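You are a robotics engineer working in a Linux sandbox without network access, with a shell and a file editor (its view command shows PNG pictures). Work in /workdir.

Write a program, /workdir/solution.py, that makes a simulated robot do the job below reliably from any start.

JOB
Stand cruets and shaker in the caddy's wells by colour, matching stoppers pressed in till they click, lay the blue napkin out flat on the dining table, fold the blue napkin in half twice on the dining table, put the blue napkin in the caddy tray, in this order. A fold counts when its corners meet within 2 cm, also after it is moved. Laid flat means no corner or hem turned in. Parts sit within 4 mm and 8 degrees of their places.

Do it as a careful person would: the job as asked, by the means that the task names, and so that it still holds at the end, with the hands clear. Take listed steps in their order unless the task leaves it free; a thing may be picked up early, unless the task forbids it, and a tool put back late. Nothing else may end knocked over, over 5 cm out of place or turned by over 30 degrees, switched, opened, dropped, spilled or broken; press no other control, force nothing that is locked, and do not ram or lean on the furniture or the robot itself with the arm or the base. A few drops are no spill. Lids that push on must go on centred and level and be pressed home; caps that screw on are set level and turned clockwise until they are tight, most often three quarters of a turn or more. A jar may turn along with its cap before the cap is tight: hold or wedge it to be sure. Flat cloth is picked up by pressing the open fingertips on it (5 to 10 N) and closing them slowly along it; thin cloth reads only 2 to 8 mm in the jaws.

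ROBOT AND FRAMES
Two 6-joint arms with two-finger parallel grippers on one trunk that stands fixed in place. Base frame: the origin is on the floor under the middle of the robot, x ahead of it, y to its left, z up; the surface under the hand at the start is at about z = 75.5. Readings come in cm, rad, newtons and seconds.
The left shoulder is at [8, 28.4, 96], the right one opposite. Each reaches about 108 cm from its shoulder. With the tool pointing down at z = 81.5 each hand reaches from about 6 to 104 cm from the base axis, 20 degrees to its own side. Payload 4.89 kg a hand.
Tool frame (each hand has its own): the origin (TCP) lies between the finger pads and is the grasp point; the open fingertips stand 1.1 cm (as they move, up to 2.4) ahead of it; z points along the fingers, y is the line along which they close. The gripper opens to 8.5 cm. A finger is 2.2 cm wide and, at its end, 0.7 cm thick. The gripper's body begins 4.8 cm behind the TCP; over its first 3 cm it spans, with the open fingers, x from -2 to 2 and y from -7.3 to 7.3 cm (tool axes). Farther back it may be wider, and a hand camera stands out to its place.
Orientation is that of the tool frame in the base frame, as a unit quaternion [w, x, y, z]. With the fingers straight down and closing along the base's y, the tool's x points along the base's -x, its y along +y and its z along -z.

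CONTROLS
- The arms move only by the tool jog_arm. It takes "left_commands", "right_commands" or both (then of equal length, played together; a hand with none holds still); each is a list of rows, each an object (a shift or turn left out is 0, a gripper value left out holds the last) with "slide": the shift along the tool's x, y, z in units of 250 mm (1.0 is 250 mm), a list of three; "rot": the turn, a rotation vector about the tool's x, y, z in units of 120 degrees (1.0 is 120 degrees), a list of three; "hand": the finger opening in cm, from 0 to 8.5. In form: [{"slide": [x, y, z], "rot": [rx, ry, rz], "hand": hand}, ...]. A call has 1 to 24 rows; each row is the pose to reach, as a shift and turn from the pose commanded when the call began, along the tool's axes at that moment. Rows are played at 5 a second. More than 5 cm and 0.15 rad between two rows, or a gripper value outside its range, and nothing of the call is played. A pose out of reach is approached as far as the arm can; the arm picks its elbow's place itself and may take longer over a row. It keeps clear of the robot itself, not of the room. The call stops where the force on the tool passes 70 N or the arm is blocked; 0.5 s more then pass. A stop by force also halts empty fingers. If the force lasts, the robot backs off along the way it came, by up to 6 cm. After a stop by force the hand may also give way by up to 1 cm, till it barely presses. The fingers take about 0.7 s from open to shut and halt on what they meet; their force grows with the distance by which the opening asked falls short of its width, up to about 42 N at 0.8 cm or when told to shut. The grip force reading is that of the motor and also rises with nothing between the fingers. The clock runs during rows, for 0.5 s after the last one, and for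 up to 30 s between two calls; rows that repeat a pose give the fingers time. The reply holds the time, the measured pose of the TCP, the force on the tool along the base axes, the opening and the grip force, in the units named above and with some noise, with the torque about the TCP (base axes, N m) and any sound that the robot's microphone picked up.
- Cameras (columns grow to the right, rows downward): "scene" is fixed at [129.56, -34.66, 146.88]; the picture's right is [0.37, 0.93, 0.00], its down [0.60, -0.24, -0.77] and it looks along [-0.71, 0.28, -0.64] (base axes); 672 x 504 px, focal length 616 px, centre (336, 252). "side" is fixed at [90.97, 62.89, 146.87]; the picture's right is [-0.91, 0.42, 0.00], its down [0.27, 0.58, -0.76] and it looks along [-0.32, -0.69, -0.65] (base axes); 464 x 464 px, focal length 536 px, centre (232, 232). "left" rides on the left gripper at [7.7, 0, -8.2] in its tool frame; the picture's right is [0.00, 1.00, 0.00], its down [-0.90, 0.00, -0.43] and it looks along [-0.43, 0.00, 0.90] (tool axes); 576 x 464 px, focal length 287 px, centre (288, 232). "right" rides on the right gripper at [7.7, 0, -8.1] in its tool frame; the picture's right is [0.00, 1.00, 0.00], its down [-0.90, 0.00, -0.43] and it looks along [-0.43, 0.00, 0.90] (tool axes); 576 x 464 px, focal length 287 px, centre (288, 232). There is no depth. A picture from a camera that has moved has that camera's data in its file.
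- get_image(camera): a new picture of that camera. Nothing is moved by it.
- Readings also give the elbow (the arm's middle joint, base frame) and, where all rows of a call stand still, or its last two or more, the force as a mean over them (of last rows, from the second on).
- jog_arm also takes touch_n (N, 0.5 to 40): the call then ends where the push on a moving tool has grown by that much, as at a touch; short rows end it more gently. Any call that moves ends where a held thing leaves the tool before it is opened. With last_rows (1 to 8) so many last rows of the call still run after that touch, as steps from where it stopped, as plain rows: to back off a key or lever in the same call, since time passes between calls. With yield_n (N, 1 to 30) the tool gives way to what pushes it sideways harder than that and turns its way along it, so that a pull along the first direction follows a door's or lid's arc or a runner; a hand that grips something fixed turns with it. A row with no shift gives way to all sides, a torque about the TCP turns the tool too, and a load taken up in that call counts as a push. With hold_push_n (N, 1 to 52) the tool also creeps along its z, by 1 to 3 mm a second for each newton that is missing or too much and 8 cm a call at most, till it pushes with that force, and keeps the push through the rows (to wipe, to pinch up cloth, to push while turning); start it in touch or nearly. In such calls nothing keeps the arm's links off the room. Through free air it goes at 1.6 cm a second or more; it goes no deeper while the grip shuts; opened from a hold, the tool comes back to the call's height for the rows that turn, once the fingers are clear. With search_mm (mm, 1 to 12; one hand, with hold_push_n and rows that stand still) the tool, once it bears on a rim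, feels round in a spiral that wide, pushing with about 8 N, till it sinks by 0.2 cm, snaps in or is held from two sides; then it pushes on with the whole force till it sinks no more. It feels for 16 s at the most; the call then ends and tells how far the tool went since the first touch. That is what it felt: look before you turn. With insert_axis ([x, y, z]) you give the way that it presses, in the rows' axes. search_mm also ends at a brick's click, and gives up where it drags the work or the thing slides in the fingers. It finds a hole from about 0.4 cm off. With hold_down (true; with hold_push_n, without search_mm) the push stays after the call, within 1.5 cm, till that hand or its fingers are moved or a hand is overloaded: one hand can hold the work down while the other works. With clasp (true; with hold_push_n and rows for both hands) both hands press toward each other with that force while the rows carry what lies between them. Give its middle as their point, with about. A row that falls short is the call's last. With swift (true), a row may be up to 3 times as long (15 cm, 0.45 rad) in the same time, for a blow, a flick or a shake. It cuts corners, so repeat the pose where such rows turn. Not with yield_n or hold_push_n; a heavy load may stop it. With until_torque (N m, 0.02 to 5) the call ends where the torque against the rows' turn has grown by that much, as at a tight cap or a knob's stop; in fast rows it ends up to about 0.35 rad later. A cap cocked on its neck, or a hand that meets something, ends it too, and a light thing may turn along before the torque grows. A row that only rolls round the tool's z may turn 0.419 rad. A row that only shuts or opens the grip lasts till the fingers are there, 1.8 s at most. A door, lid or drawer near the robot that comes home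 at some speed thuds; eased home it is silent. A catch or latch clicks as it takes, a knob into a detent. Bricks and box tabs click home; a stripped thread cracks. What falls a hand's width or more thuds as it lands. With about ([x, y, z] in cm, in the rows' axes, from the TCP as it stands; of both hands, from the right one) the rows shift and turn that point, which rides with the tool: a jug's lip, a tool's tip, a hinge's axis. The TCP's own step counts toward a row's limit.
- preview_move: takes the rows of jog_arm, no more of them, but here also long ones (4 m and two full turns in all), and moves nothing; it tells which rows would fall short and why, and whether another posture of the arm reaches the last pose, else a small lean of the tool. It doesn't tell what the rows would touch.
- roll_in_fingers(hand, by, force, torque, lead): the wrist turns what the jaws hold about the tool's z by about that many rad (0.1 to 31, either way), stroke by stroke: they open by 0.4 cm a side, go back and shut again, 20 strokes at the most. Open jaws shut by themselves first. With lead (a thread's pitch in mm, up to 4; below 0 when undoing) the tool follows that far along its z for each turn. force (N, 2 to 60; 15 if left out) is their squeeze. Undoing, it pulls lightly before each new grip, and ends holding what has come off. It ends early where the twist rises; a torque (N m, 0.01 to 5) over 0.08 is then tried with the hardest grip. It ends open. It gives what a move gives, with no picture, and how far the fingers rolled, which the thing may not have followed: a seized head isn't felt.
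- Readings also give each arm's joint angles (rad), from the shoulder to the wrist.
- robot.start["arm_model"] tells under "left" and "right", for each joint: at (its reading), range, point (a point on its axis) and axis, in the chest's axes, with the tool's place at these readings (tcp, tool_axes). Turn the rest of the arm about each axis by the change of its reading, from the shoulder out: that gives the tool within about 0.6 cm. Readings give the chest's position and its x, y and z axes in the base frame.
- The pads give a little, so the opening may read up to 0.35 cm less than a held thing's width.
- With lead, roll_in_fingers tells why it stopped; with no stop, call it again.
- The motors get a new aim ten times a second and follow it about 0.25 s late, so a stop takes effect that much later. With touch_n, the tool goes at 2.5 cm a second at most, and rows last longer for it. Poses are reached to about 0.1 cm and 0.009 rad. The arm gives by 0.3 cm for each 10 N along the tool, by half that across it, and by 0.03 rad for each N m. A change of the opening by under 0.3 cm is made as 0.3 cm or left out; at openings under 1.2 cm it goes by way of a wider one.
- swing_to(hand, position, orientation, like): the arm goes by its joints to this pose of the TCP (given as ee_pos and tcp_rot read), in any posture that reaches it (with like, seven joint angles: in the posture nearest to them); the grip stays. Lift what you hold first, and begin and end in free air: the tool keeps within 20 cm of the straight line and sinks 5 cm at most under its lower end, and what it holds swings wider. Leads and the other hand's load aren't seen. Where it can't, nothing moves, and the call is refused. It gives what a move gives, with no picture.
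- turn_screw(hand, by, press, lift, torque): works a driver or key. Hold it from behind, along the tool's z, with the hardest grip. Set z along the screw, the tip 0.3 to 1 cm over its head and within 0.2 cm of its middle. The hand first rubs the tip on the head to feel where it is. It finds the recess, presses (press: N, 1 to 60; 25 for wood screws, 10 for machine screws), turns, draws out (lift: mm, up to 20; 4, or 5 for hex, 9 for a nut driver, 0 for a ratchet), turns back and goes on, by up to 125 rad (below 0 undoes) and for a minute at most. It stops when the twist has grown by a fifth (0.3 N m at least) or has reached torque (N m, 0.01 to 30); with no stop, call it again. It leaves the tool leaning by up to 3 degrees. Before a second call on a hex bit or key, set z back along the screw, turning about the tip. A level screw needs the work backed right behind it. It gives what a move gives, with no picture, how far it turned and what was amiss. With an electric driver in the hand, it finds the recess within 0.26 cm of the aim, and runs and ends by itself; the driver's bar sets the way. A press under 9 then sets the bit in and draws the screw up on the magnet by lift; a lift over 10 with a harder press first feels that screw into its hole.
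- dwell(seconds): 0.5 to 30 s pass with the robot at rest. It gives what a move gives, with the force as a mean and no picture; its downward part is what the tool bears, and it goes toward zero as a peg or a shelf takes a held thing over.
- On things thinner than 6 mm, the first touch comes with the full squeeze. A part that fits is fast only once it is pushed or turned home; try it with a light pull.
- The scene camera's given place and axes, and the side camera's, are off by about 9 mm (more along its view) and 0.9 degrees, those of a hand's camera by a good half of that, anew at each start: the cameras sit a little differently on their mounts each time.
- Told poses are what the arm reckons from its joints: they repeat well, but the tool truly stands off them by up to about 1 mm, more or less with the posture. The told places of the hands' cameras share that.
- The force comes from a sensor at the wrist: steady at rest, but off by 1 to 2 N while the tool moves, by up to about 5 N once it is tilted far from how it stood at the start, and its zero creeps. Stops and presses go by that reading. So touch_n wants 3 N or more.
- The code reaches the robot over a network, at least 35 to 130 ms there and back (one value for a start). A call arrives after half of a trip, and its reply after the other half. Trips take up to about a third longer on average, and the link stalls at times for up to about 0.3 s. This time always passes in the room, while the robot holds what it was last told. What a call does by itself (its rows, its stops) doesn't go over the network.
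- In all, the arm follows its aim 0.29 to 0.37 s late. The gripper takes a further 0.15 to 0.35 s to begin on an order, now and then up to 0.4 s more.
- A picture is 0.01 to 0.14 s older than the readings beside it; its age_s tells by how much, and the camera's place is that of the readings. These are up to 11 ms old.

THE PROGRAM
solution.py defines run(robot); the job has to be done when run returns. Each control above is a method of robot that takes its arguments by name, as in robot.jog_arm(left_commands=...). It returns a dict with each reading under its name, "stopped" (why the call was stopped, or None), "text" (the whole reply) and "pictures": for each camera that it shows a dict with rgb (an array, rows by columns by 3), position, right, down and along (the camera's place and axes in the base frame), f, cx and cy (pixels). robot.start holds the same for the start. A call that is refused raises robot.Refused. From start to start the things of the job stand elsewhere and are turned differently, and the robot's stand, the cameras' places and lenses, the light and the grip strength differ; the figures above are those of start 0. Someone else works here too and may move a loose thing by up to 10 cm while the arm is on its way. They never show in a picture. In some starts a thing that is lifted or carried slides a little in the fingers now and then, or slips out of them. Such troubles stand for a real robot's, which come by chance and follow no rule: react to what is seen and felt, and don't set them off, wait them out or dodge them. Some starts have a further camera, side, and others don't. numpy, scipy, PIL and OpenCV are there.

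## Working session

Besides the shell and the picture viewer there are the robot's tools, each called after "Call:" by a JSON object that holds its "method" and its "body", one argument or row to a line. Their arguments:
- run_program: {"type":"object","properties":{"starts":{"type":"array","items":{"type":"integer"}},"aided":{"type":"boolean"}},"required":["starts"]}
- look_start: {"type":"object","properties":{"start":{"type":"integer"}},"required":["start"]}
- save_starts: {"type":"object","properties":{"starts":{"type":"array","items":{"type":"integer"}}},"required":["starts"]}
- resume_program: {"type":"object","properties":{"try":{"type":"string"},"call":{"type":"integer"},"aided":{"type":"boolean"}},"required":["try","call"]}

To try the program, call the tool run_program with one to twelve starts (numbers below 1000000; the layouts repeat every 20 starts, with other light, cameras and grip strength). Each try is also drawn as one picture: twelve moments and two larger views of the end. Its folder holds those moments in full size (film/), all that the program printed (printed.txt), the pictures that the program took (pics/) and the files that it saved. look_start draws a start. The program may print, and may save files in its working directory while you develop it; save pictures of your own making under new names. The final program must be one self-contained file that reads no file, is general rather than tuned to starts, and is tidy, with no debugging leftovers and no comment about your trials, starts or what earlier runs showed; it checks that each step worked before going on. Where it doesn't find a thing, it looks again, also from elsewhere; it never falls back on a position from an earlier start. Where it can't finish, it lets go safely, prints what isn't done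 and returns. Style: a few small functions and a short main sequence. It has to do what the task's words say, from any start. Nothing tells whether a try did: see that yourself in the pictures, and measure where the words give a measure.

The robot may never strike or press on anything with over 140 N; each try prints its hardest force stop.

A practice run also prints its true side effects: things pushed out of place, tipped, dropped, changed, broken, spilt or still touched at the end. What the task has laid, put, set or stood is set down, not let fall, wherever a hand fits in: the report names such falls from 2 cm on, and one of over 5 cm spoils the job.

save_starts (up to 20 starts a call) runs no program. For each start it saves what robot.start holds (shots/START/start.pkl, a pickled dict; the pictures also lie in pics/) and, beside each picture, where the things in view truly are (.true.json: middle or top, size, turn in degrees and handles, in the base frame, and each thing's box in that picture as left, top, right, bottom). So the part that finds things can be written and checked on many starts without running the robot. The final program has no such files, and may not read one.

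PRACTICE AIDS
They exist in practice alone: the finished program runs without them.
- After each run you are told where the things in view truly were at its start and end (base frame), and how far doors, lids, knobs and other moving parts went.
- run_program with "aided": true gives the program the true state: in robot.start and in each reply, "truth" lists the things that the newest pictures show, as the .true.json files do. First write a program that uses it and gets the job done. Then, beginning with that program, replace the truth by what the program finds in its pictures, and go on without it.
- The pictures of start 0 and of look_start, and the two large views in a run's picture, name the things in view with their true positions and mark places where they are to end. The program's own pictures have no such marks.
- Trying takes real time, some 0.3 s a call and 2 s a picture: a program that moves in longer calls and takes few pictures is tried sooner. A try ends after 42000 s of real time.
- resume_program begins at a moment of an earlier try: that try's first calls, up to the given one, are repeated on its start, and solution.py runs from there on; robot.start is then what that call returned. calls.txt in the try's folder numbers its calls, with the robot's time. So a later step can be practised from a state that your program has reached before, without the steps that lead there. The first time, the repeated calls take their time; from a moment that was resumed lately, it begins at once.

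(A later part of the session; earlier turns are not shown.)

View /workdir/dev/m0.png

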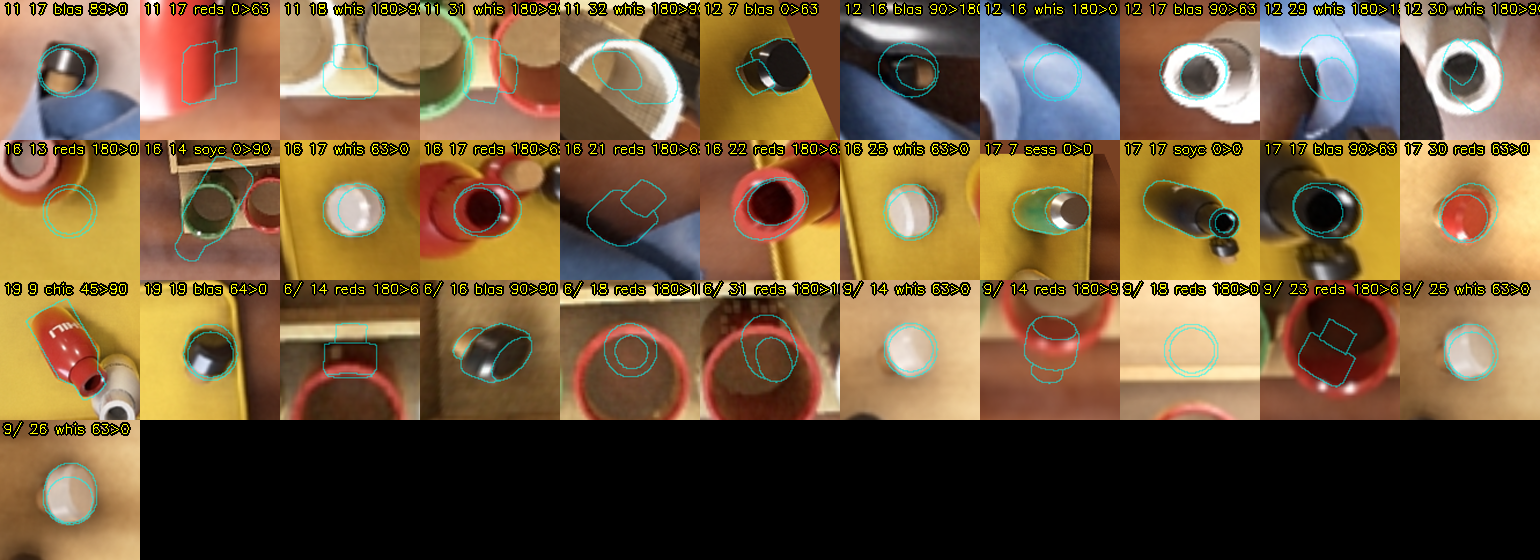

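```bash
cd /workdir; ls; ls src dev runs; cat src/a_base.py
```

```text
dev
pics
runs
shots
solution.py
src
start0
dev:
e1.py
e10.py
e11.py
e12.py
e13.py
e2.py
e20.py
e21.py
e22.py
e23.py
e24.py
e25.py
e3.py
e4.py
e5.py
e6.py
e7.py
e8.py
e9.py
ev.py
hook.py
lib0.py
m0.png
m1.png
m2.png
mont.py
show.py
summ.py
t1.py
t2.py
t3.py
t4.py
v0.py

runs:
002_start0
003_start0
004_start0
005_start0
006_start0
007_start0
008_start0
009_start0
010_start0
011_start0
012_start0
013_start0
014_start0
015_start0
015_start11
015_start12
015_start16
015_start6
015_start8
016_start0
017_start0
018_start1
018_start10
018_start2
018_start3
018_start4
018_start5
018_start7
018_start9
019_start10
019_start13
019_start14
019_start15
019_start3
019_start5
019_start7
019_start9
020_start11
020_start12
020_start16
020_start17
020_start19
020_start6
020_start9

src:
a_base.py
b_find.py
from collections import namedtuple

import cv2
import numpy as np
from scipy.optimize import least_squares
from scipy.spatial.transform import Rotation

TABLE = 75.5
HANDS = ('left', 'right')
SIDE = {'left': 1, 'right': -1}
ARM_BASE = {'left': np.array([6.0, 42.0]), 'right': np.array([6.0, -42.0])}
OPEN, SHUT = 8.5, 0.0
BLANK = (120, 65, 35)

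Aim = namedtuple('Aim', 'xy z yaw lean grip', defaults=[None] * 5)


class Trouble(Exception):
    """A step did not work out."""


def unit(degrees):
    return np.array([np.cos(np.radians(degrees)), np.sin(np.radians(degrees))])


def bearing(v):
    return np.degrees(np.arctan2(v[1], v[0]))


def length(v):
    return np.linalg.norm(v, axis=-1)


def at_height(xy, z):
    xy = np.asarray(xy, float)
    return np.concatenate([xy, np.full(xy.shape[:-1] + (1,), z)], -1)


def fingertip(opening):
    """How far the fingertips stand ahead of the TCP."""
    return float(np.interp(opening, [0, 2.5, 4, 6, 8.5], [2.38, 2.37, 2.26, 1.89, 1.07]))


def tool_rotation(yaw, lean):
    """The tool points down, turned by yaw, with its top tipped toward lean (degrees)."""
    tipped = Rotation.from_rotvec([-lean[1], lean[0], 0], degrees=True)
    return tipped * Rotation.from_euler('yz', [180, yaw], degrees=True)


class Bot:
    """The robot with its latest readings and the corrections of its hand cameras."""

    def __init__(self, robot):
        self.robot = robot
        self.state = dict(robot.start)
        self.mount = {hand: np.zeros(6) for hand in HANDS}
        self.heard = ''

    def position(self, hand):
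        return np.array(self.state[hand + '_ee_pos'], float)

    def rotation(self, hand):
        return Rotation.from_quat(np.roll(self.state[hand + '_tcp_rot'], -1))

    def opening(self, hand):
        return self.state[hand + '_grip_width']

    def force(self, hand):
        return np.array(self.state[hand + '_ft_force'], float)

    def posture(self, hand):
        """x, y, z, yaw and lean of a tool, the yaw within the wrist's range."""
        rotation = self.rotation(hand)
        up = rotation.apply([0, 0, -1])
        lean = unit(bearing(up)) * np.degrees(np.arctan2(length(up[:2]), up[2]))
        yaw = (tool_rotation(0, lean).inv() * rotation).as_euler('zyx', degrees=True)[0]
        low = -180 - 30 * SIDE[hand]
        return np.r_[self.position(hand), (-yaw - low) % 360 + low, lean]

    def rows(self, hand, steps):
        origin, back = self.position(hand), self.rotation(hand).inv()
        return [{'slide': (back.apply(pose[:3] - origin) / 25).tolist(),
                 'rot': ((back * tool_rotation(pose[3], pose[4:])).as_rotvec(degrees=True) / 120).tolist(),
                 **({} if grip is None else {'hand': float(grip)})} for pose, grip in steps]

    def steps(self, paths, step):
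        """Cuts the hands' ways from aim to aim into rows that they play together."""
        last = {hand: self.posture(hand) for hand in paths}
        steps = {hand: [] for hand in paths}
        for aims in zip(*paths.values()):
            legs = {}
            for hand, aim in zip(paths, aims):
                goal = last[hand].copy()
                for part, value in zip((slice(2), 2, 3, slice(4, 6)), aim):
                    goal[part] = goal[part] if value is None else value
                legs[hand] = goal - last[hand]
            count = int(max(max(length(leg[:3]) / step, (abs(leg[3]) + length(leg[4:])) / 7.5)
                            for leg in legs.values())) + 1
            for hand, aim in zip(paths, aims):
                steps[hand] += [(last[hand] + legs[hand] * (k + 1) / count, aim.grip) for k in range(count)]
                last[hand] = last[hand] + legs[hand]
        return steps

    def move(self, paths, step=4.0, **options):
        """Takes each hand through its aims; returns why it was stopped, or None."""
        steps = self.steps(paths, step)
        self.heard = ''
        for first in range(0, len(steps[next(iter(paths))]), 24):
            rows = {hand + '_commands': self.rows(hand, steps[hand][first:first + 24]) for hand in paths}
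            try:
                reply = self.robot.jog_arm(**rows, **options)
            except self.robot.Refused as refusal:
                raise Trouble(f'a move was refused: {refusal}')
            self.state.update(reply)
            self.heard += reply.get('heard') or ''
            if reply['stopped']:
                return reply['stopped']
        return None

    def go(self, hand, *aims, **options):
        return self.move({hand: aims}, **options)

    def wait(self, seconds):
        self.state.update(self.robot.dwell(seconds=seconds))

    def view(self, camera):
        reply = self.robot.get_image(camera=camera)
        self.state.update(reply)
        view = View(reply['pictures'][camera], self.mount[camera])
        view.hide_fingers(self.position(camera), self.rotation(camera), self.opening(camera))
        return view


class View:
    """A picture and its camera, corrected by a shift and a turn in the camera's own axes."""

    def __init__(self, picture, mount):
        self.picture, self.rgb, self.masked = picture, picture['rgb'], picture['rgb'].copy()
        axes = np.array([picture['right'], picture['down'], picture['along']], float).T
        self.eye = np.asarray(picture['position'], float) + axes @ mount[:3]
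        self.axes = axes @ Rotation.from_rotvec(mount[3:]).as_matrix()
        self.f, self.centre = picture['f'], np.array([picture['cx'], picture['cy']]) - 0.5

    def hide_fingers(self, position, rotation, opening):
        """Paints over the camera's own hand in the masked copy of the picture."""
        gap, tip = opening / 2 - 0.3, fingertip(opening) + 0.3
        for side in (1, -1):
            box = [(x, side * y, z) for x in (-1.6, 1.6)
                   for y, z in ((gap, tip), (gap + 1.8, tip), (gap + 3.5, -1.5), (8, -4), (min(gap, 2), -4))]
            corners = self.pixels(position + rotation.apply(box))
            cv2.fillConvexPoly(self.masked, cv2.convexHull(np.int32(corners)), BLANK)

    def pixels(self, points):
        local = (points - self.eye) @ self.axes
        return self.centre + self.f * local[..., :2] / np.maximum(local[..., 2:], 1e-3)

    def on_plane(self, pixels, z):
        rays = at_height((pixels - self.centre) / self.f, 1.0) @ self.axes.T
        return (self.eye + rays * (z - self.eye[2]) / rays[..., 2:])[..., :2]

    def sample(self, points, image=None):
        u, v = np.moveaxis(self.pixels(points).astype(np.float32), -1, 0)
        return cv2.remap(self.rgb if image is None else image, u, v, cv2.INTER_LINEAR, borderValue=BLANK)


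def grid(centre, half, cell):
    offsets = np.arange(-round(half / cell), round(half / cell) + 1) * cell
    return np.asarray(centre) + np.stack(np.meshgrid(offsets, offsets, indexing='ij'), -1)
```

```bash
cd /workdir; cat src/b_find.py; cat dev/hook.py; cat dev/ev.py; cat dev/mont.py
```

```text
# Outlines of the parts: (height, radius) from the foot up, the span that has the part's
# colour, and the circles that show on top of it.
Shape = namedtuple('Shape', 'outline coloured rims')
CRUET = Shape([(0, 1.9), (5.4, 1.9), (6.6, 1.15), (8.0, 1.1)], (0, 8.0), (1.1, 0.68))
SHAKER = Shape([(0, 1.9), (4.1, 1.9), (5.0, 1.35), (5.9, 1.35), (6.4, 0.9)], (0, 5.0), (0.9,))
STOPPER = Shape([(0, 0.65), (0.8, 0.65), (0.81, 1.1), (1.75, 1.1), (2.0, 0.92)], (0.8, 2.0), (0.92,))

Sighting = namedtuple('Sighting', 'score xy tilt heading')


def ramp(values, zero, one):
    return np.clip((values - zero) / (one - zero), 0, 1)


def likeness(image, colour):
    """How much each pixel looks like the colour, from 0 to 1."""
    red, green, blue = np.moveaxis(cv2.GaussianBlur(image.astype(np.float32), (0, 0), 1), -1, 0)
    light = np.maximum(np.maximum(red, green), blue)
    warm = (red - blue) / (light + 12)
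    if colour == 'red':
        return ramp((green - blue) / np.maximum(red - blue, 1), 0.24, 0.14) * ramp((red - green) / (light + 12), 0.2, 0.4)
    if colour == 'green':
        return ramp((green - np.maximum(red, blue)) / (light + 12), -0.05, 0.08)
    if colour == 'blue':
        return ramp(-warm, 0.05, 0.2)
    if colour == 'yellow':
        return ramp((green - blue) / (light + 12), 0.35, 0.5) * ramp(green / (red + 1), 0.68, 0.76)
    grey = ramp(warm, 0.42, 0.22) * ramp(warm, -0.25, -0.1) * ramp((green - red) / (light + 12), 0.15, 0.08)
    return grey * (ramp(light, 90, 140) if colour == 'white' else ramp(light, 140, 90))


def edges(image, floor):
    """Edge strength and doubled edge direction as complex numbers of size up to 1."""
    down, across = np.gradient(cv2.GaussianBlur(image.astype(np.float32), (0, 0), 1.1), axis=(0, 1))
    doubled = np.atleast_3d((down + 1j * across) ** 2).sum(2)
    size = np.sqrt(np.abs(doubled))
    return doubled / (size * (size + floor) + 1e-9)


def correlate(image, kernel):
    return sum(cv2.filter2D(part(image).astype(np.float32), -1, part(kernel).astype(np.float32),
                            borderType=cv2.BORDER_CONSTANT) for part in (np.real, np.imag))


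def peak(scores):
    return np.unravel_index(np.argmax(scores), scores.shape)


def find_circles(view, near, z, radii, reach, cell=0.04):
    """Score and centre of the best set of level, concentric circles at height z."""
    points = grid(near, reach + max(radii) + 0.3, cell)
    offsets = grid((0, 0), max(radii) + 0.2, cell) @ [1, 1j]
    weights = sum(np.exp(-0.5 * ((abs(offsets) - radius) / (1.5 * cell)) ** 2) for radius in radii)
    kernel = weights / weights.sum() * np.exp(2j * np.angle(offsets))
    scores = correlate(edges(16 * np.sqrt(view.sample(at_height(points, z))), 150 * cell), kernel)
    best = peak(scores * (length(points - near) <= reach))
    return scores[best], points[best]


def height_of(shape):
    return shape.outline[-1][0]


def middle_height(shape, tilt):
    """How high the middle of a part lies above what it rests on."""
    up, out = np.cos(np.radians(tilt)), np.sin(np.radians(tilt))
    return max(radius * out - (h - height_of(shape) / 2) * up for h, radius in shape.outline)


def draw(view, shape, middle, tilt, heading, plane, cell):
    """Shades of the part's faces, and its coloured area, as seen on a level grid of points."""
    frame = Rotation.from_euler('yz', [tilt, heading], degrees=True)
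    ring = unit(np.arange(0, 360, 15)).T
    shades, paint = np.zeros((2,) + plane.shape[:2], np.float32)

    def fill(circles, shade, coloured):
        points = middle + frame.apply(np.vstack([at_height(ring * r, h - height_of(shape) / 2) for h, r in circles]))
        flat = (view.on_plane(view.pixels(points), plane[0, 0, 2]) - plane[0, 0, :2]) / cell
        hull = cv2.convexHull(np.int32(16 * flat[:, ::-1]))
        cv2.fillConvexPoly(shades, hull, shade, shift=4)
        cv2.fillConvexPoly(paint, hull, float(coloured), shift=4)

    sections = list(zip(shape.outline, shape.outline[1:]))
    top_in_view = frame.apply([0, 0, 1]) @ (view.eye - middle) > 0
    for low, high in sections if top_in_view else sections[::-1]:
        coloured = shape.coloured[0] <= low[0] and high[0] <= shape.coloured[1]
        fill([low, high], 1.0 if coloured else 2.0, coloured)
    for k, radius in enumerate(shape.rims if top_in_view else ()):
        fill([(height_of(shape), radius)], 2.0 - k, k == 0 and shape is not SHAKER)
    return shades, paint


def match(view, shape, colour, place, floor, poses):
    """Which of the poses best explains the colour and the edges about a place."""
    cell, size = (0.07, 3.2) if shape is STOPPER else (0.14, 8.5)
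    plane = at_height(grid(place, size, cell), floor + shape.outline[0][1])
    like, seen = likeness(view.sample(plane, view.masked), colour), edges(16 * np.sqrt(view.sample(plane)), 4)
    pixels, close = view.pixels(plane), length(plane[..., :2] - place) < 0.3 * size
    sightings = []
    for tilt, heading in poses:
        z = floor + middle_height(shape, tilt)
        middle = at_height(view.on_plane(pixels[len(pixels) // 2, len(pixels) // 2], z), z)
        shades, paint = draw(view, shape, middle, tilt, heading, plane, cell)
        wide, narrow = (cv2.dilate(np.float32(shades > 0), np.ones((n, n))) for n in (11, 3))
        lines = edges(shades, 0.1)
        contrast = correlate(like, paint / paint.sum() - (wide - narrow) / (wide - narrow).sum())
        scores = np.sqrt(ramp(contrast, 0, 1)) * correlate(seen, lines / abs(lines).sum()) * close
        sightings.append(Sighting(scores.max(), view.on_plane(pixels[peak(scores)], z), tilt, heading))
    return max(sightings, key=lambda sighting: sighting.score)


def candidates(view, shape, colour, near, reach, floor):
    """Places within reach of near where the colour stands out at the part's size."""
    cell, radius = 0.2, max(r for _, r in shape.outline)
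    points = grid(near, reach + 4, cell)
    like = likeness(view.sample(at_height(points, floor + shape.outline[0][1]), view.masked), colour)
    blobs = cv2.GaussianBlur(like, (0, 0), 0.7 * radius / cell) - cv2.GaussianBlur(like, (0, 0), 1.6 * radius / cell)
    blobs *= (blobs == cv2.dilate(blobs, np.ones((9, 9)))) * (length(points - near) < reach + 3)
    return points[blobs > 0.05][np.argsort(-blobs[blobs > 0.05])[:8]]


def sight(view, shape, colour, near, reach, floor_at, allowed=lambda xy: True):
    """The part's most likely pose in the picture: standing, lying or on its head."""
    level, slanted = ((0, 180), (63, 90)) if shape is STOPPER else ((0,), (90,))

    def poses(headings):
        return [(tilt, 0) for tilt in level] + [(tilt, heading) for tilt in slanted for heading in headings]

    rough = [(match(view, shape, colour, place, floor_at(place), poses(range(0, 360, 30))), place)
             for place in candidates(view, shape, colour, near, reach, floor_at(near))]
    rough = [pair for pair in rough if allowed(pair[0].xy)]
    if not rough:
        return Sighting(0, np.asarray(near), 0, 0)
    best = max(rough, key=lambda pair: pair[0].score)[0]
    middle = at_height(best.xy, floor_at(best.xy) + middle_height(shape, best.tilt))
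    place = view.on_plane(view.pixels(middle), floor_at(best.xy) + shape.outline[0][1])
    return match(view, shape, colour, place, floor_at(best.xy), poses(range(0, 360, 10)))


import pickle as _pk
LOG=[]; TAG=['']
_view=Bot.view
def _logview(self,camera):
    v=_view(self,camera); p=dict(v.picture,cam=camera,tag=TAG[0],truth=self.state.get('truth'),mount=self.mount.get(camera,np.zeros(6)).copy(),t=self.state['t'])
    if camera in HANDS: p['posture']=self.posture(camera); p['w']=self.opening(camera)
    LOG.append(p); return v
Bot.view=_logview
def pic(b,cam,tag): TAG[0]=tag; return b.view(cam)
def truth(b,n): return next((t for t in b.state.get('truth') or [] if t['name']==n),None)
def dump(): _pk.dump(LOG,open('log.pkl','wb'))
def note(*a): print(*[np.round(x,2).tolist() if isinstance(x,(np.ndarray,float,np.floating)) else x for x in a],file=open('notes.txt','a'))
import sys,pickle,glob,time; sys.path.insert(0,'/workdir/dev')
from mont import *
import os
for f in sorted(glob.glob('/workdir/src/[a-y]_*.py')): exec(compile(open(f).read(),f,'exec'))
cv2.setNumThreads(1)
NAMES={'soy cruet':(CRUET,'black'),'chili cruet':(CRUET,'red'),'vinegar cruet':(CRUET,'white'),'sesame shaker':(SHAKER,'green'),'black stopper':(STOPPER,'black'),'red stopper':(STOPPER,'red'),'white stopper':(STOPPER,'white')}
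def mkview(p,mount=None):
    v=View(p,p.get('mount',np.zeros(6)) if mount is None else mount)
    if 'posture' in p: v.hide_fingers(p['posture'][:3],tool_rotation(p['posture'][3],p['posture'][4:]),p['w'])
    elif 'pose' in p: v.hide_fingers(p['pose'][0],Rotation.from_matrix(p['pose'][1]),p['w'])
    return v
def inrect(t,xy):
    d=np.asarray(xy)-t['centre'][:2]; u=unit(t['yaw']); return abs(d@u)<t['size'][0]/2 and abs(d@[-u[1],u[0]])<t['size'][1]/2
def floorfn(L):
    R={}
    for p in L:
        for t in p['truth'] or []:
            if t['name'] in('table caddy','yellow drying tray'): R.setdefault(t['name'],t)
    return lambda xy: 76.05 if any(inrect(t,xy) for t in R.values()) else 75.5
def crop(v,xy,z,s=None,shape=None,half=6):
    G=at_height(grid(xy,half,half/60),z); im=v.sample(G).copy()
    if s is not None:
        sh,_=draw(v,shape,at_height(s.xy,z),s.tilt,s.heading,G,half/60)
        e=(cv2.dilate(sh,np.ones((2,2)))!=cv2.erode(sh,np.ones((2,2)))); im[e]=im[e]//2+[0,127,127]
    return im
import sys,cv2,numpy as np
def mont(ims,cols,w,path='/workdir/dev/m0.png',tags=None):
    out=[]
    for i,im in enumerate(ims):
        if im.ndim==2: im=np.dstack([im]*3)
        h=int(round(w*ims[0].shape[0]/ims[0].shape[1]))
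        im=cv2.resize(np.ascontiguousarray(im).astype(np.uint8),(w,h),interpolation=cv2.INTER_AREA if im.shape[1]>w else cv2.INTER_CUBIC)
        if tags: cv2.putText(im,str(tags[i]),(3,13),0,0.45,(0,0,0),3); cv2.putText(im,str(tags[i]),(3,13),0,0.45,(255,255,0),1)
        out.append(im)
    while len(out)%cols: out.append(out[0]*0)
    cv2.imwrite(path,np.vstack([np.hstack(out[i:i+cols]) for i in range(0,len(out),cols)])[...,::-1])
```

```bash
cd /workdir; cat dev/e24.py; cat dev/e25.py; cat dev/v0.py dev/t1.py dev/t2.py dev/t4.py
```

```text
class Skip(Exception): pass
def brief(t): return t and (t['centre'],t['tilt'])
def segdist(P,a,b):
    d=b-a; k=np.clip((P-a)@d/max(d@d,1e-9),0,1); return length(P-a-k[:,None]*d)
def rect(t,z):
    g=grid([0,0],.5,.05).reshape(-1,2)*t['size'][:2]; u=unit(t['yaw']); return at_height(t['centre'][:2]+g[:,:1]*u+g[:,1:]*[-u[1],u[0]],z)
class W: pass
def obstacles(w,skip):
    o=[w.fixed]
    for n,t in w.things.items():
        if n!=skip: o.append(at_height(t['centre'][:2]+t['size'][0]/2*np.array([unit(a) for a in range(0,360,30)]),t['foot_top_z'][1]))
    return np.vstack(o)
def route(w,name,a,b):
    O=obstacles(w,name)
    def h(a,b): return O[segdist(O[:,:2],a,b)<2.9,2].max(initial=TABLE)+2
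    opts=[[a,b]]+[[a,v,b] for v in grid((a+b)/2,20,2).reshape(-1,2) if v[0]>w.near]
    r=min(opts,key=lambda r:sum((length(q-p)+4)*(h(p,q)-TABLE+2) for p,q in zip(r,r[1:])))
    return [(p,q,h(p,q)) for p,q in zip(r,r[1:])]
def see(b,w,h,name,tag):
    pic(b,h,tag+' '+name); t=truth(b,name)
    if t is None: pic(b,'scene',tag); t=truth(b,name)
    if t is None: print('UNSEEN',name); raise Skip
    w.things[name]=t; return t
def pick(b,w,h,name,yaw,g,wo):
    for k in range(5):
        c=np.array(w.things[name]['centre'][:2]); z=w.things[name]['foot_top_z'][0]
        b.go(h,Aim(z=max(b.position(h)[2],88)),Aim(c,88,yaw,(0,0),wo))
        t=see(b,w,h,name,'over')
        if t['tilt']>10: print('LYING',name,brief(t)); raise Skip
        if length(t['centre'][:2]-c)>.25: print('MOVED',h,name,c.round(1),brief(t),b.state['t']); continue
        if b.go(h,Aim(t['centre'][:2],z+g),touch_n=6): print('DESC',name,b.position(h)); continue
        b.go(h,Aim(grip=0))
        if b.opening(h)>1: return
        print('MISS',h,name); b.go(h,Aim(grip=wo))
    raise Skip
def carry(b,w,h,name,to,g,yaw):
    legs=route(w,name,b.position(h)[:2],to); aims=[]
    for p,q,z in legs: aims+=[Aim(z=z+g,grip=0),Aim(q,grip=0,yaw=yaw)]
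    note(name,h,[(q.round(0).tolist(),round(z,1)) for p,q,z in legs])
    st=b.go(h,*aims,step=3)
    if st or b.opening(h)<1:
        print('SLIP',h,name,b.state['t'],(st or '')[11:18],b.heard,b.position(h),b.opening(h),'base',round(b.position(h)[2]-g,1))
        b.go(h,Aim(grip=6)); b.go(h,Aim(z=94,grip=OPEN)); t=see(b,w,h,name,'lost'); b.wait(2); print('  ->',brief(t),brief(see(b,w,h,name,'lost')))
        return False
    pic(b,h,'held '+name); t=truth(b,name)
    if t:
        d=np.array(t['centre'])-b.position(h); d[2]=t['foot_top_z'][0]-b.position(h)[2]+g
        if np.abs(d).max()>.2 or t['tilt']>1: print('SLID',h,name,d.round(2),t['tilt'],b.opening(h))
    return True
def run(robot):
    b=Bot(robot)
    try: job(b)
    finally: dump()
def job(b):
    w=W(); cd=truth(b,'table caddy'); tb=np.array(truth(b,'dining table')['top'][:2]); w.near=tb[0]-34
    v=View(b.state['pictures']['right'],np.zeros(6)); G=grid(tb+[-20,0],20,1); f=v.sample(at_height(G,76.5)).astype(float)
    w.fixed=np.vstack([rect(cd,78.5),rect(truth(b,'yellow drying tray'),76.6),at_height(G[((f[...,2]-f[...,0])/(f[...,2]+f[...,0]+20)>.15)],82)])
    w.things={t['name']:t for t in b.state['truth'] if any(k in t['name'] for k in('cruet','shaker','stopper'))}
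    relay=tb+[-29,-13]; park={'left':Aim(relay+[5,42],98,0,(0,0),OPEN),'right':Aim(relay+[5,-28],98,0,(0,0),OPEN)}
    b.move({h:[park[h]] for h in HANDS})
    order=['sesame shaker','chili cruet','vinegar cruet','soy cruet']
    for n,c in [('soy cruet',0),('chili cruet',0),('sesame shaker',0),('vinegar cruet',0),('white stopper','vinegar cruet'),('red stopper','chili cruet'),('black stopper','soy cruet')]:
      try:
        for k in range(5):
            h='right' if length(w.things[n]['centre'][:2]-ARM_BASE['right'])<80 else 'left'
            g,wo=(3.35,4) if c else (5.1,6) if h=='right' else (4,6)
            pick(b,w,h,n,0 if h=='left' else -90,g,wo)
            if h=='left':
                if carry(b,w,h,n,relay,g,0):
                    b.go(h,Aim(z=TABLE+g-.5),touch_n=3); b.go(h,Aim(grip=wo)); b.go(h,Aim(z=90)); see(b,w,h,n,'put')
                b.go(h,Aim(z=92),park[h]); continue
            cy=cd['yaw']+90; well=lambda: cd['centre'][:2]+10.2*unit(cd['yaw']+90)+5.2*(order.index(c or n)-1.5)*unit(cd['yaw']+180)
            if not carry(b,w,h,n,np.array(w.things[c]['centre'][:2]) if c else well(),g,cy-90): 
                b.go(h,Aim(z=92),park[h]); continue
            cd=truth(b,'table caddy') or cd
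            if not c:
                b.go(h,Aim(well())); b.go(h,Aim(z=80.7),touch_n=4)
                if b.position(h)[2]>82.9:
                    b.go(h,Aim(),Aim(),hold_push_n=8,search_mm=5); print('search',n,b.position(h))
                b.go(h,Aim(grip=5.2))
            else:
                b.go(h,Aim((truth(b,c) or w.things[c])['centre'][:2])); b.go(h,Aim(z=86),touch_n=4); z=b.position(h)[2]
                for F in (15,25,35,50):
                    b.go(h,*[Aim()]*4,hold_push_n=F)
                    if b.heard: break
                print(n[:3],z,F,b.heard,end='; ')
                b.go(h,Aim(z=b.position(h)[2]+F*.03)); b.go(h,Aim(grip=4))
            b.go(h,Aim(z=92)); see(b,w,h,n,'set'); b.go(h,park[h]); break
      except Skip:
        b.move({h:[Aim(z=96),park[h]] for h in HANDS})
def run(robot):
    b=Bot(robot)
    try: job(b)
    finally: dump()
def look(xy,H,yaw,ang=10): return Aim(np.asarray(xy[:2])+unit(yaw)*(7.7-H*np.tan(np.radians(ang))),TABLE+H-8.2,yaw,(0,0),OPEN)
def job(b):
    rng=np.random.default_rng(int(b.position('left').sum()*100))
    cd=truth(b,'table caddy'); tb=np.array(truth(b,'dining table')['top'][:2]); tr=np.array(truth(b,'yellow drying tray')['centre'][:2]); cc=np.array(cd['centre'][:2])
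    Th={t['name']:t for t in b.state['truth'] if any(k in t['name'] for k in('cruet','shaker','stopper'))}
    park={'left':Aim((55,55),100,0,(0,0),OPEN),'right':Aim((55,-55),100,0,(0,0),OPEN)}
    for yaw,H in ((0,32),(100,24),(-100,28)):
        b.move({'left':[look(tr,H,yaw),Aim()],'right':[look(cc+[10,0],H,yaw),Aim()]}); pic(b,'left','cal'); pic(b,'right','cal')
    b.move({h:[park[h]] for h in HANDS}); last='left'
    for n in ['soy cruet','chili cruet','sesame shaker','vinegar cruet','white stopper','red stopper','black stopper']:
        t=Th[n]; c=np.array(t['centre'][:2]); g,wo=(3.35,4) if 'stop' in n else (5,6)
        h='right' if length(c-ARM_BASE['right'])<88 and rng.random()<.6 else 'left'
        if h!=last: b.go(last,park[last])
        last=h
        b.go(h,Aim(c,90,0,(0,0),wo)); pic(b,h,'over'); t=truth(b,n)
        if not t or t['tilt']>5: continue
        b.go(h,Aim(t['centre'][:2]),Aim(z=76+g)); b.go(h,Aim(grip=0))
        to=cc+rng.uniform([-9,-6],[8,6]) if h=='right' else [tb+rng.uniform([-31,-14],[-8,18]),tr+rng.uniform(-6,6,2)][int(rng.random()<.3)]
        lean=unit(rng.uniform(0,360))*rng.uniform(15,35)
        if length(to-ARM_BASE[h])>80: lean=unit(bearing(ARM_BASE[h]-to))*30
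        b.go(h,Aim(z=91),Aim(to),Aim(z=85 if 'stop' in n else 86.5,lean=lean)); b.go(h,Aim(grip=wo)); b.go(h,Aim(z=93,lean=(0,0)))
    b.go(last,park[last])
    seen={}
    for l,r in ((tr,cc),(tr+[12,5],tb+[-20,-8]),(tb+[-20,8],cc+[12,-5])):
        b.move({'left':[look(l,38,0),Aim()],'right':[look(r,38,0),Aim()]})
        for h in HANDS:
            pic(b,h,'wide'); seen.update({t['name']:t for t in b.state['truth']})
    b.move({h:[park[h]] for h in HANDS})
    for n in sorted([n for n in Th if n in seen],key=lambda n:-seen[n]['centre'][1]):
        c=np.array(seen[n]['centre'][:2]); h='left' if c[1]>tb[1] else 'right'
        if seen[n]['centre'][2]<70: continue
        if h!=last: b.go(last,park[last])
        last=h
        b.go(h,look(c,26,0),Aim()); pic(b,h,'near '+n)
        b.go(h,Aim(c,88,rng.uniform(-90,90),grip=6),Aim()); pic(b,h,'over '+n); b.go(h,Aim(z=92))
import sys,pickle,numpy as np,cv2; sys.path.insert(0,'/workdir/dev')
from mont import *
from scipy.spatial.transform import Rotation as Rot
def proj(p,X):
    d=np.asarray(X,float)-p['position']; z=d@p['along']
    return np.stack([p['cx']-.5+p['f']*(d@p['right'])/z,p['cy']-.5+p['f']*(d@p['down'])/z],-1)
def samp(p,X,im=None):
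    uv=proj(p,X).astype(np.float32)
    return cv2.remap(p['rgb'] if im is None else im,uv[...,0],uv[...,1],cv2.INTER_CUBIC)
def top(p,c,z,half,res=0.03):
    g=np.arange(-half,half+1e-6,res); X,Yy=np.meshgrid(c[0]+g,c[1]+g,indexing='ij')
    return samp(p,np.dstack([X,Yy,np.full_like(X,z)]))
def T(p,name):
    return next((t for t in p['truth'] if t['name']==name),None)
from scipy.optimize import least_squares
def fixcam(p,e):
    A=np.array([p['right'],p['down'],p['along']]).T
    B=A@Rot.from_rotvec(e[3:]).as_matrix()
    return dict(p,position=p['position']+A@e[:3],right=B[:,0],down=B[:,1],along=B[:,2])
def onz(p,uv,z):
    uv=np.asarray(uv,float)
    d=p['along']+((uv[...,:1]+.5-p['cx'])*p['right']+(uv[...,1:]+.5-p['cy'])*p['down'])/p['f']
    return p['position']+d*((z-p['position'][2])/d[...,2:])
def orient(im,s=1.2,eps=1.5):
    f=cv2.GaussianBlur(np.sqrt(im.astype(np.float32))*16,(0,0),s)
    gx,gy=np.gradient(f,axis=(0,1))
    J=((gx+1j*gy)**2).sum(2); m=np.sqrt(np.abs(J))
    return J/(m*(m+eps)+1e-6)
def ringk(radii,res,w=0.06):
    n=int(max(radii)/res)+4; g=np.arange(-n,n+1)*res; Z=g[:,None]+1j*g; r=np.abs(Z)
    k=sum(np.exp(-.5*((r-a)/w)**2) for a in radii)
    return k/k.sum()*(Z/(r+1e-9))**2
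def ringmap(J,radii,res):
    k=ringk(radii,res)
    return cv2.filter2D(J.real.astype(np.float32),-1,k.real.astype(np.float32))+cv2.filter2D(J.imag.astype(np.float32),-1,k.imag.astype(np.float32))
def circle(p,c,z,radii,search=1.,res=0.04,eps=6):
    half=res*int((search+max(radii)+.3)/res); M=ringmap(orient(top(p,c,z,half,res),eps=eps),radii,res)
    n=M.shape[0]//2; g=np.arange(-n,n+1)*res
    M[np.hypot(g[:,None],g)>search]=-1
    i,j=np.unravel_index(M.argmax(),M.shape)
    return np.array([c[0]+g[i],c[1]+g[j],z]),M.max()
from v0 import *
for s in (0,6,8,11,12,16):
    L=pickle.load(open(f'/workdir/runs/015_start{s}/log.pkl','rb'))
    obs=[];tr=[]
    N=[('soy cruet',[1.1,.68]),('chili cruet',[1.1,.68]),('vinegar cruet',[1.1,.68]),('black stopper',[1.08]),('red stopper',[1.08]),('white stopper',[1.08])]
    for k,(n,r) in enumerate(N):
        for i in (0,2,4):
            p=L[i]; t=T(p,n)
            if t is None: continue
            z=t['foot_top_z'][1]-(.2 if 'stop' in n else 0)
            c,sc=circle(p,t['centre'],z,r,1.3); obs.append((p,k,proj(p,c),z,sc))
        tr.append(T(L[0],n)['centre'][:2])
    tr=np.array(tr)
    def res(x): 
        return np.concatenate([(onz(fixcam(p,x[:6]),uv,z)[:2]-x[6+2*k:8+2*k])/.04 for p,k,uv,z,_ in obs]+[x[:3]/.5,x[3:6]/.009])
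    r=least_squares(res,np.r_[np.zeros(6),tr.ravel()],loss='soft_l1'); x=r.x
    print(s,'L',x[:3].round(2),np.degrees(x[3:6]).round(2),'rms',(r.fun[:-6].std()*.04).round(3),'err',(x[6:].reshape(-1,2)-tr).mean(0).round(2),(x[6:].reshape(-1,2)-tr).std(0).round(2),'minsc',min(o[4] for o in obs).round(2))
    t=T(L[1],'table caddy'); Rc=Rot.from_euler('z',t['yaw']+90,degrees=True)
    obs=[]
    for k in range(4):
        for i in (1,3,5):
            p=L[i]; c0=np.array(t['centre'])+Rc.apply([10.4,5.1*(k-1.5),0]); uv=proj(p,[c0[0],c0[1],78.2])
            if uv[1]<25: continue
            best=max((circle(p,c0,78.2,[a,a+.3],1.3)+(a,) for a in np.arange(1.8,2.2,.03)),key=lambda v:v[1])
            obs.append((p,k,proj(p,best[0]),best[1],best[2]))
    def res(x):
        o=[]
        for p,k,uv,sc,a in obs:
            q=fixcam(p,x[:6]); w=np.array(t['centre'])+Rc.apply([x[7],x[8]*(k-1.5)+x[10],0])
            o.append((onz(q,uv,x[6])[:2]-w[:2])/.04)
            o.append([(a*(q['position'][2]-x[6])/(p['position'][2]-78.2)-x[9])/.04])
        return np.concatenate(o+[x[:3]/.5,x[3:6]/.009])
    r=least_squares(res,np.r_[np.zeros(6),78.2,10.4,5.1,2,0],loss='soft_l1'); x=r.x
    print(s,'R',x[:3].round(2),np.degrees(x[3:6]).round(2),'rms',(r.fun[:-6].std()*.04).round(3),'z,off,pitch,r,dy',x[6:].round(2),'minsc',min(o[3] for o in obs).round(2))
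from v0 import *
np.set_printoptions(suppress=True,linewidth=200)
for s in (0,6,8,11,12,16):
  L=pickle.load(open(f'/workdir/runs/015_start{s}/log.pkl','rb'))
  t=T(L[1],'table caddy'); Rc=Rot.from_euler('z',t['yaw']+90,degrees=True)
  x=np.r_[np.zeros(6),78.2,10.2,5.1,2,0]
  for it in range(3):
    obs=[]
    for k in range(4):
        for i in (1,3,5,7):
            if i==7 and it==0: continue
            p=L[i]; q=fixcam(p,x[:6]); c0=np.array(t['centre'])+Rc.apply([x[7],x[8]*(k-1.5),0]); uv=proj(q,[c0[0],c0[1],x[6]])
            if uv[1]<25: continue
            best=max((circle(q,c0,x[6],[a,a+.3],1.3)+(a,) for a in np.arange(1.8,2.2,.02)),key=lambda v:v[1])
            obs.append((p,k,proj(q,best[0]),best[1],best[2]/(q['position'][2]-x[6])))
    def res(x):
        o=[]
        for p,k,uv,sc,a in obs:
            q=fixcam(p,x[:6]); w=np.array(t['centre'])+Rc.apply([x[7],x[8]*(k-1.5)+x[10],0])
            o.append((onz(q,uv,x[6])[:2]-w[:2])/.04)
            o.append([(a*(q['position'][2]-x[6])-x[9])/.04])
        return np.concatenate(o+[x[:3]/.5,x[3:6]/.009,[(x[6]-78.2)/(.01 if it==0 else 1)]])
    r=least_squares(res,x,loss='soft_l1'); x=r.x
  print(s,'R',x[:3].round(2),np.degrees(x[3:6]).round(2),'rms',(r.fun[:-7].std()*.04).round(3),'z,off,pitch,r,dy',x[6:].round(2),'minsc',min(o[3] for o in obs).round(2))
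from ev import *
from multiprocessing import Pool
def work(f):
    L=pickle.load(open(f,'rb')); fl=floorfn(L); out=[]
    for i,p in enumerate(L):
        if p['cam'] not in HANDS or p['tag'].startswith(('held','side')): continue
        v=mkview(p)
        for t in p['truth']:
            n=t['name']
            if n not in NAMES or t['centre'][2]>81 or t['centre'][2]<70: continue
            if ' ' in p['tag'] and n not in p['tag']: continue
            if p['tag'] in('over','cal') and (i+len(n))%4: continue
            c=np.array(t['centre']); u=v.pixels(c)
            if not(40<u[0]<536 and 30<u[1]<400) or tuple(v.masked[int(u[1]),int(u[0])])==BLANK: continue
            t0=time.time(); s=sight(v,*NAMES[n],c[:2]+[3,-4],18,fl,lambda xy:'stop' not in n or all(length(xy-o['centre'][:2])>4.5 or length(xy-c[:2])<1.5 for o in p['truth'] if o['name'] in NAMES and 'stop' not in o['name']))
            out.append((f[14:25],i,n,t['tilt'],s,length(s.xy-c[:2]),time.time()-t0,crop(v,s.xy,fl(s.xy)+middle_height(NAMES[n][0],s.tilt),s,NAMES[n][0],3 if 'stop' in n else 6)))
    return out
if __name__=='__main__':
    R=sum(Pool(2).map(work,sorted(glob.glob('/workdir/runs/020_*/log.pkl'))),[])
    pickle.dump(R,open('/tmp/R.pkl','wb'))
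    bad=[r for r in R if r[5]>1.6 or abs(r[3]-r[4].tilt)>30]; good=[r for r in R if not(r[5]>1.6 or abs(r[3]-r[4].tilt)>30)]
    print(len(R),len(bad),np.mean([r[6] for r in R]))
    for n in NAMES: print(n,np.percentile([r[4].score for r in good if r[2]==n],[0,10,50,90]).round(2),sorted(round(float(r[4].score),2) for r in bad if r[2]==n))
    mont([r[7] for r in bad[:66]],11,140,tags=[f"{r[0][9:]} {r[1]} {r[2][:3]}{r[2].split()[1][0]} {r[3]}>{r[4].tilt}" for r in bad])
```

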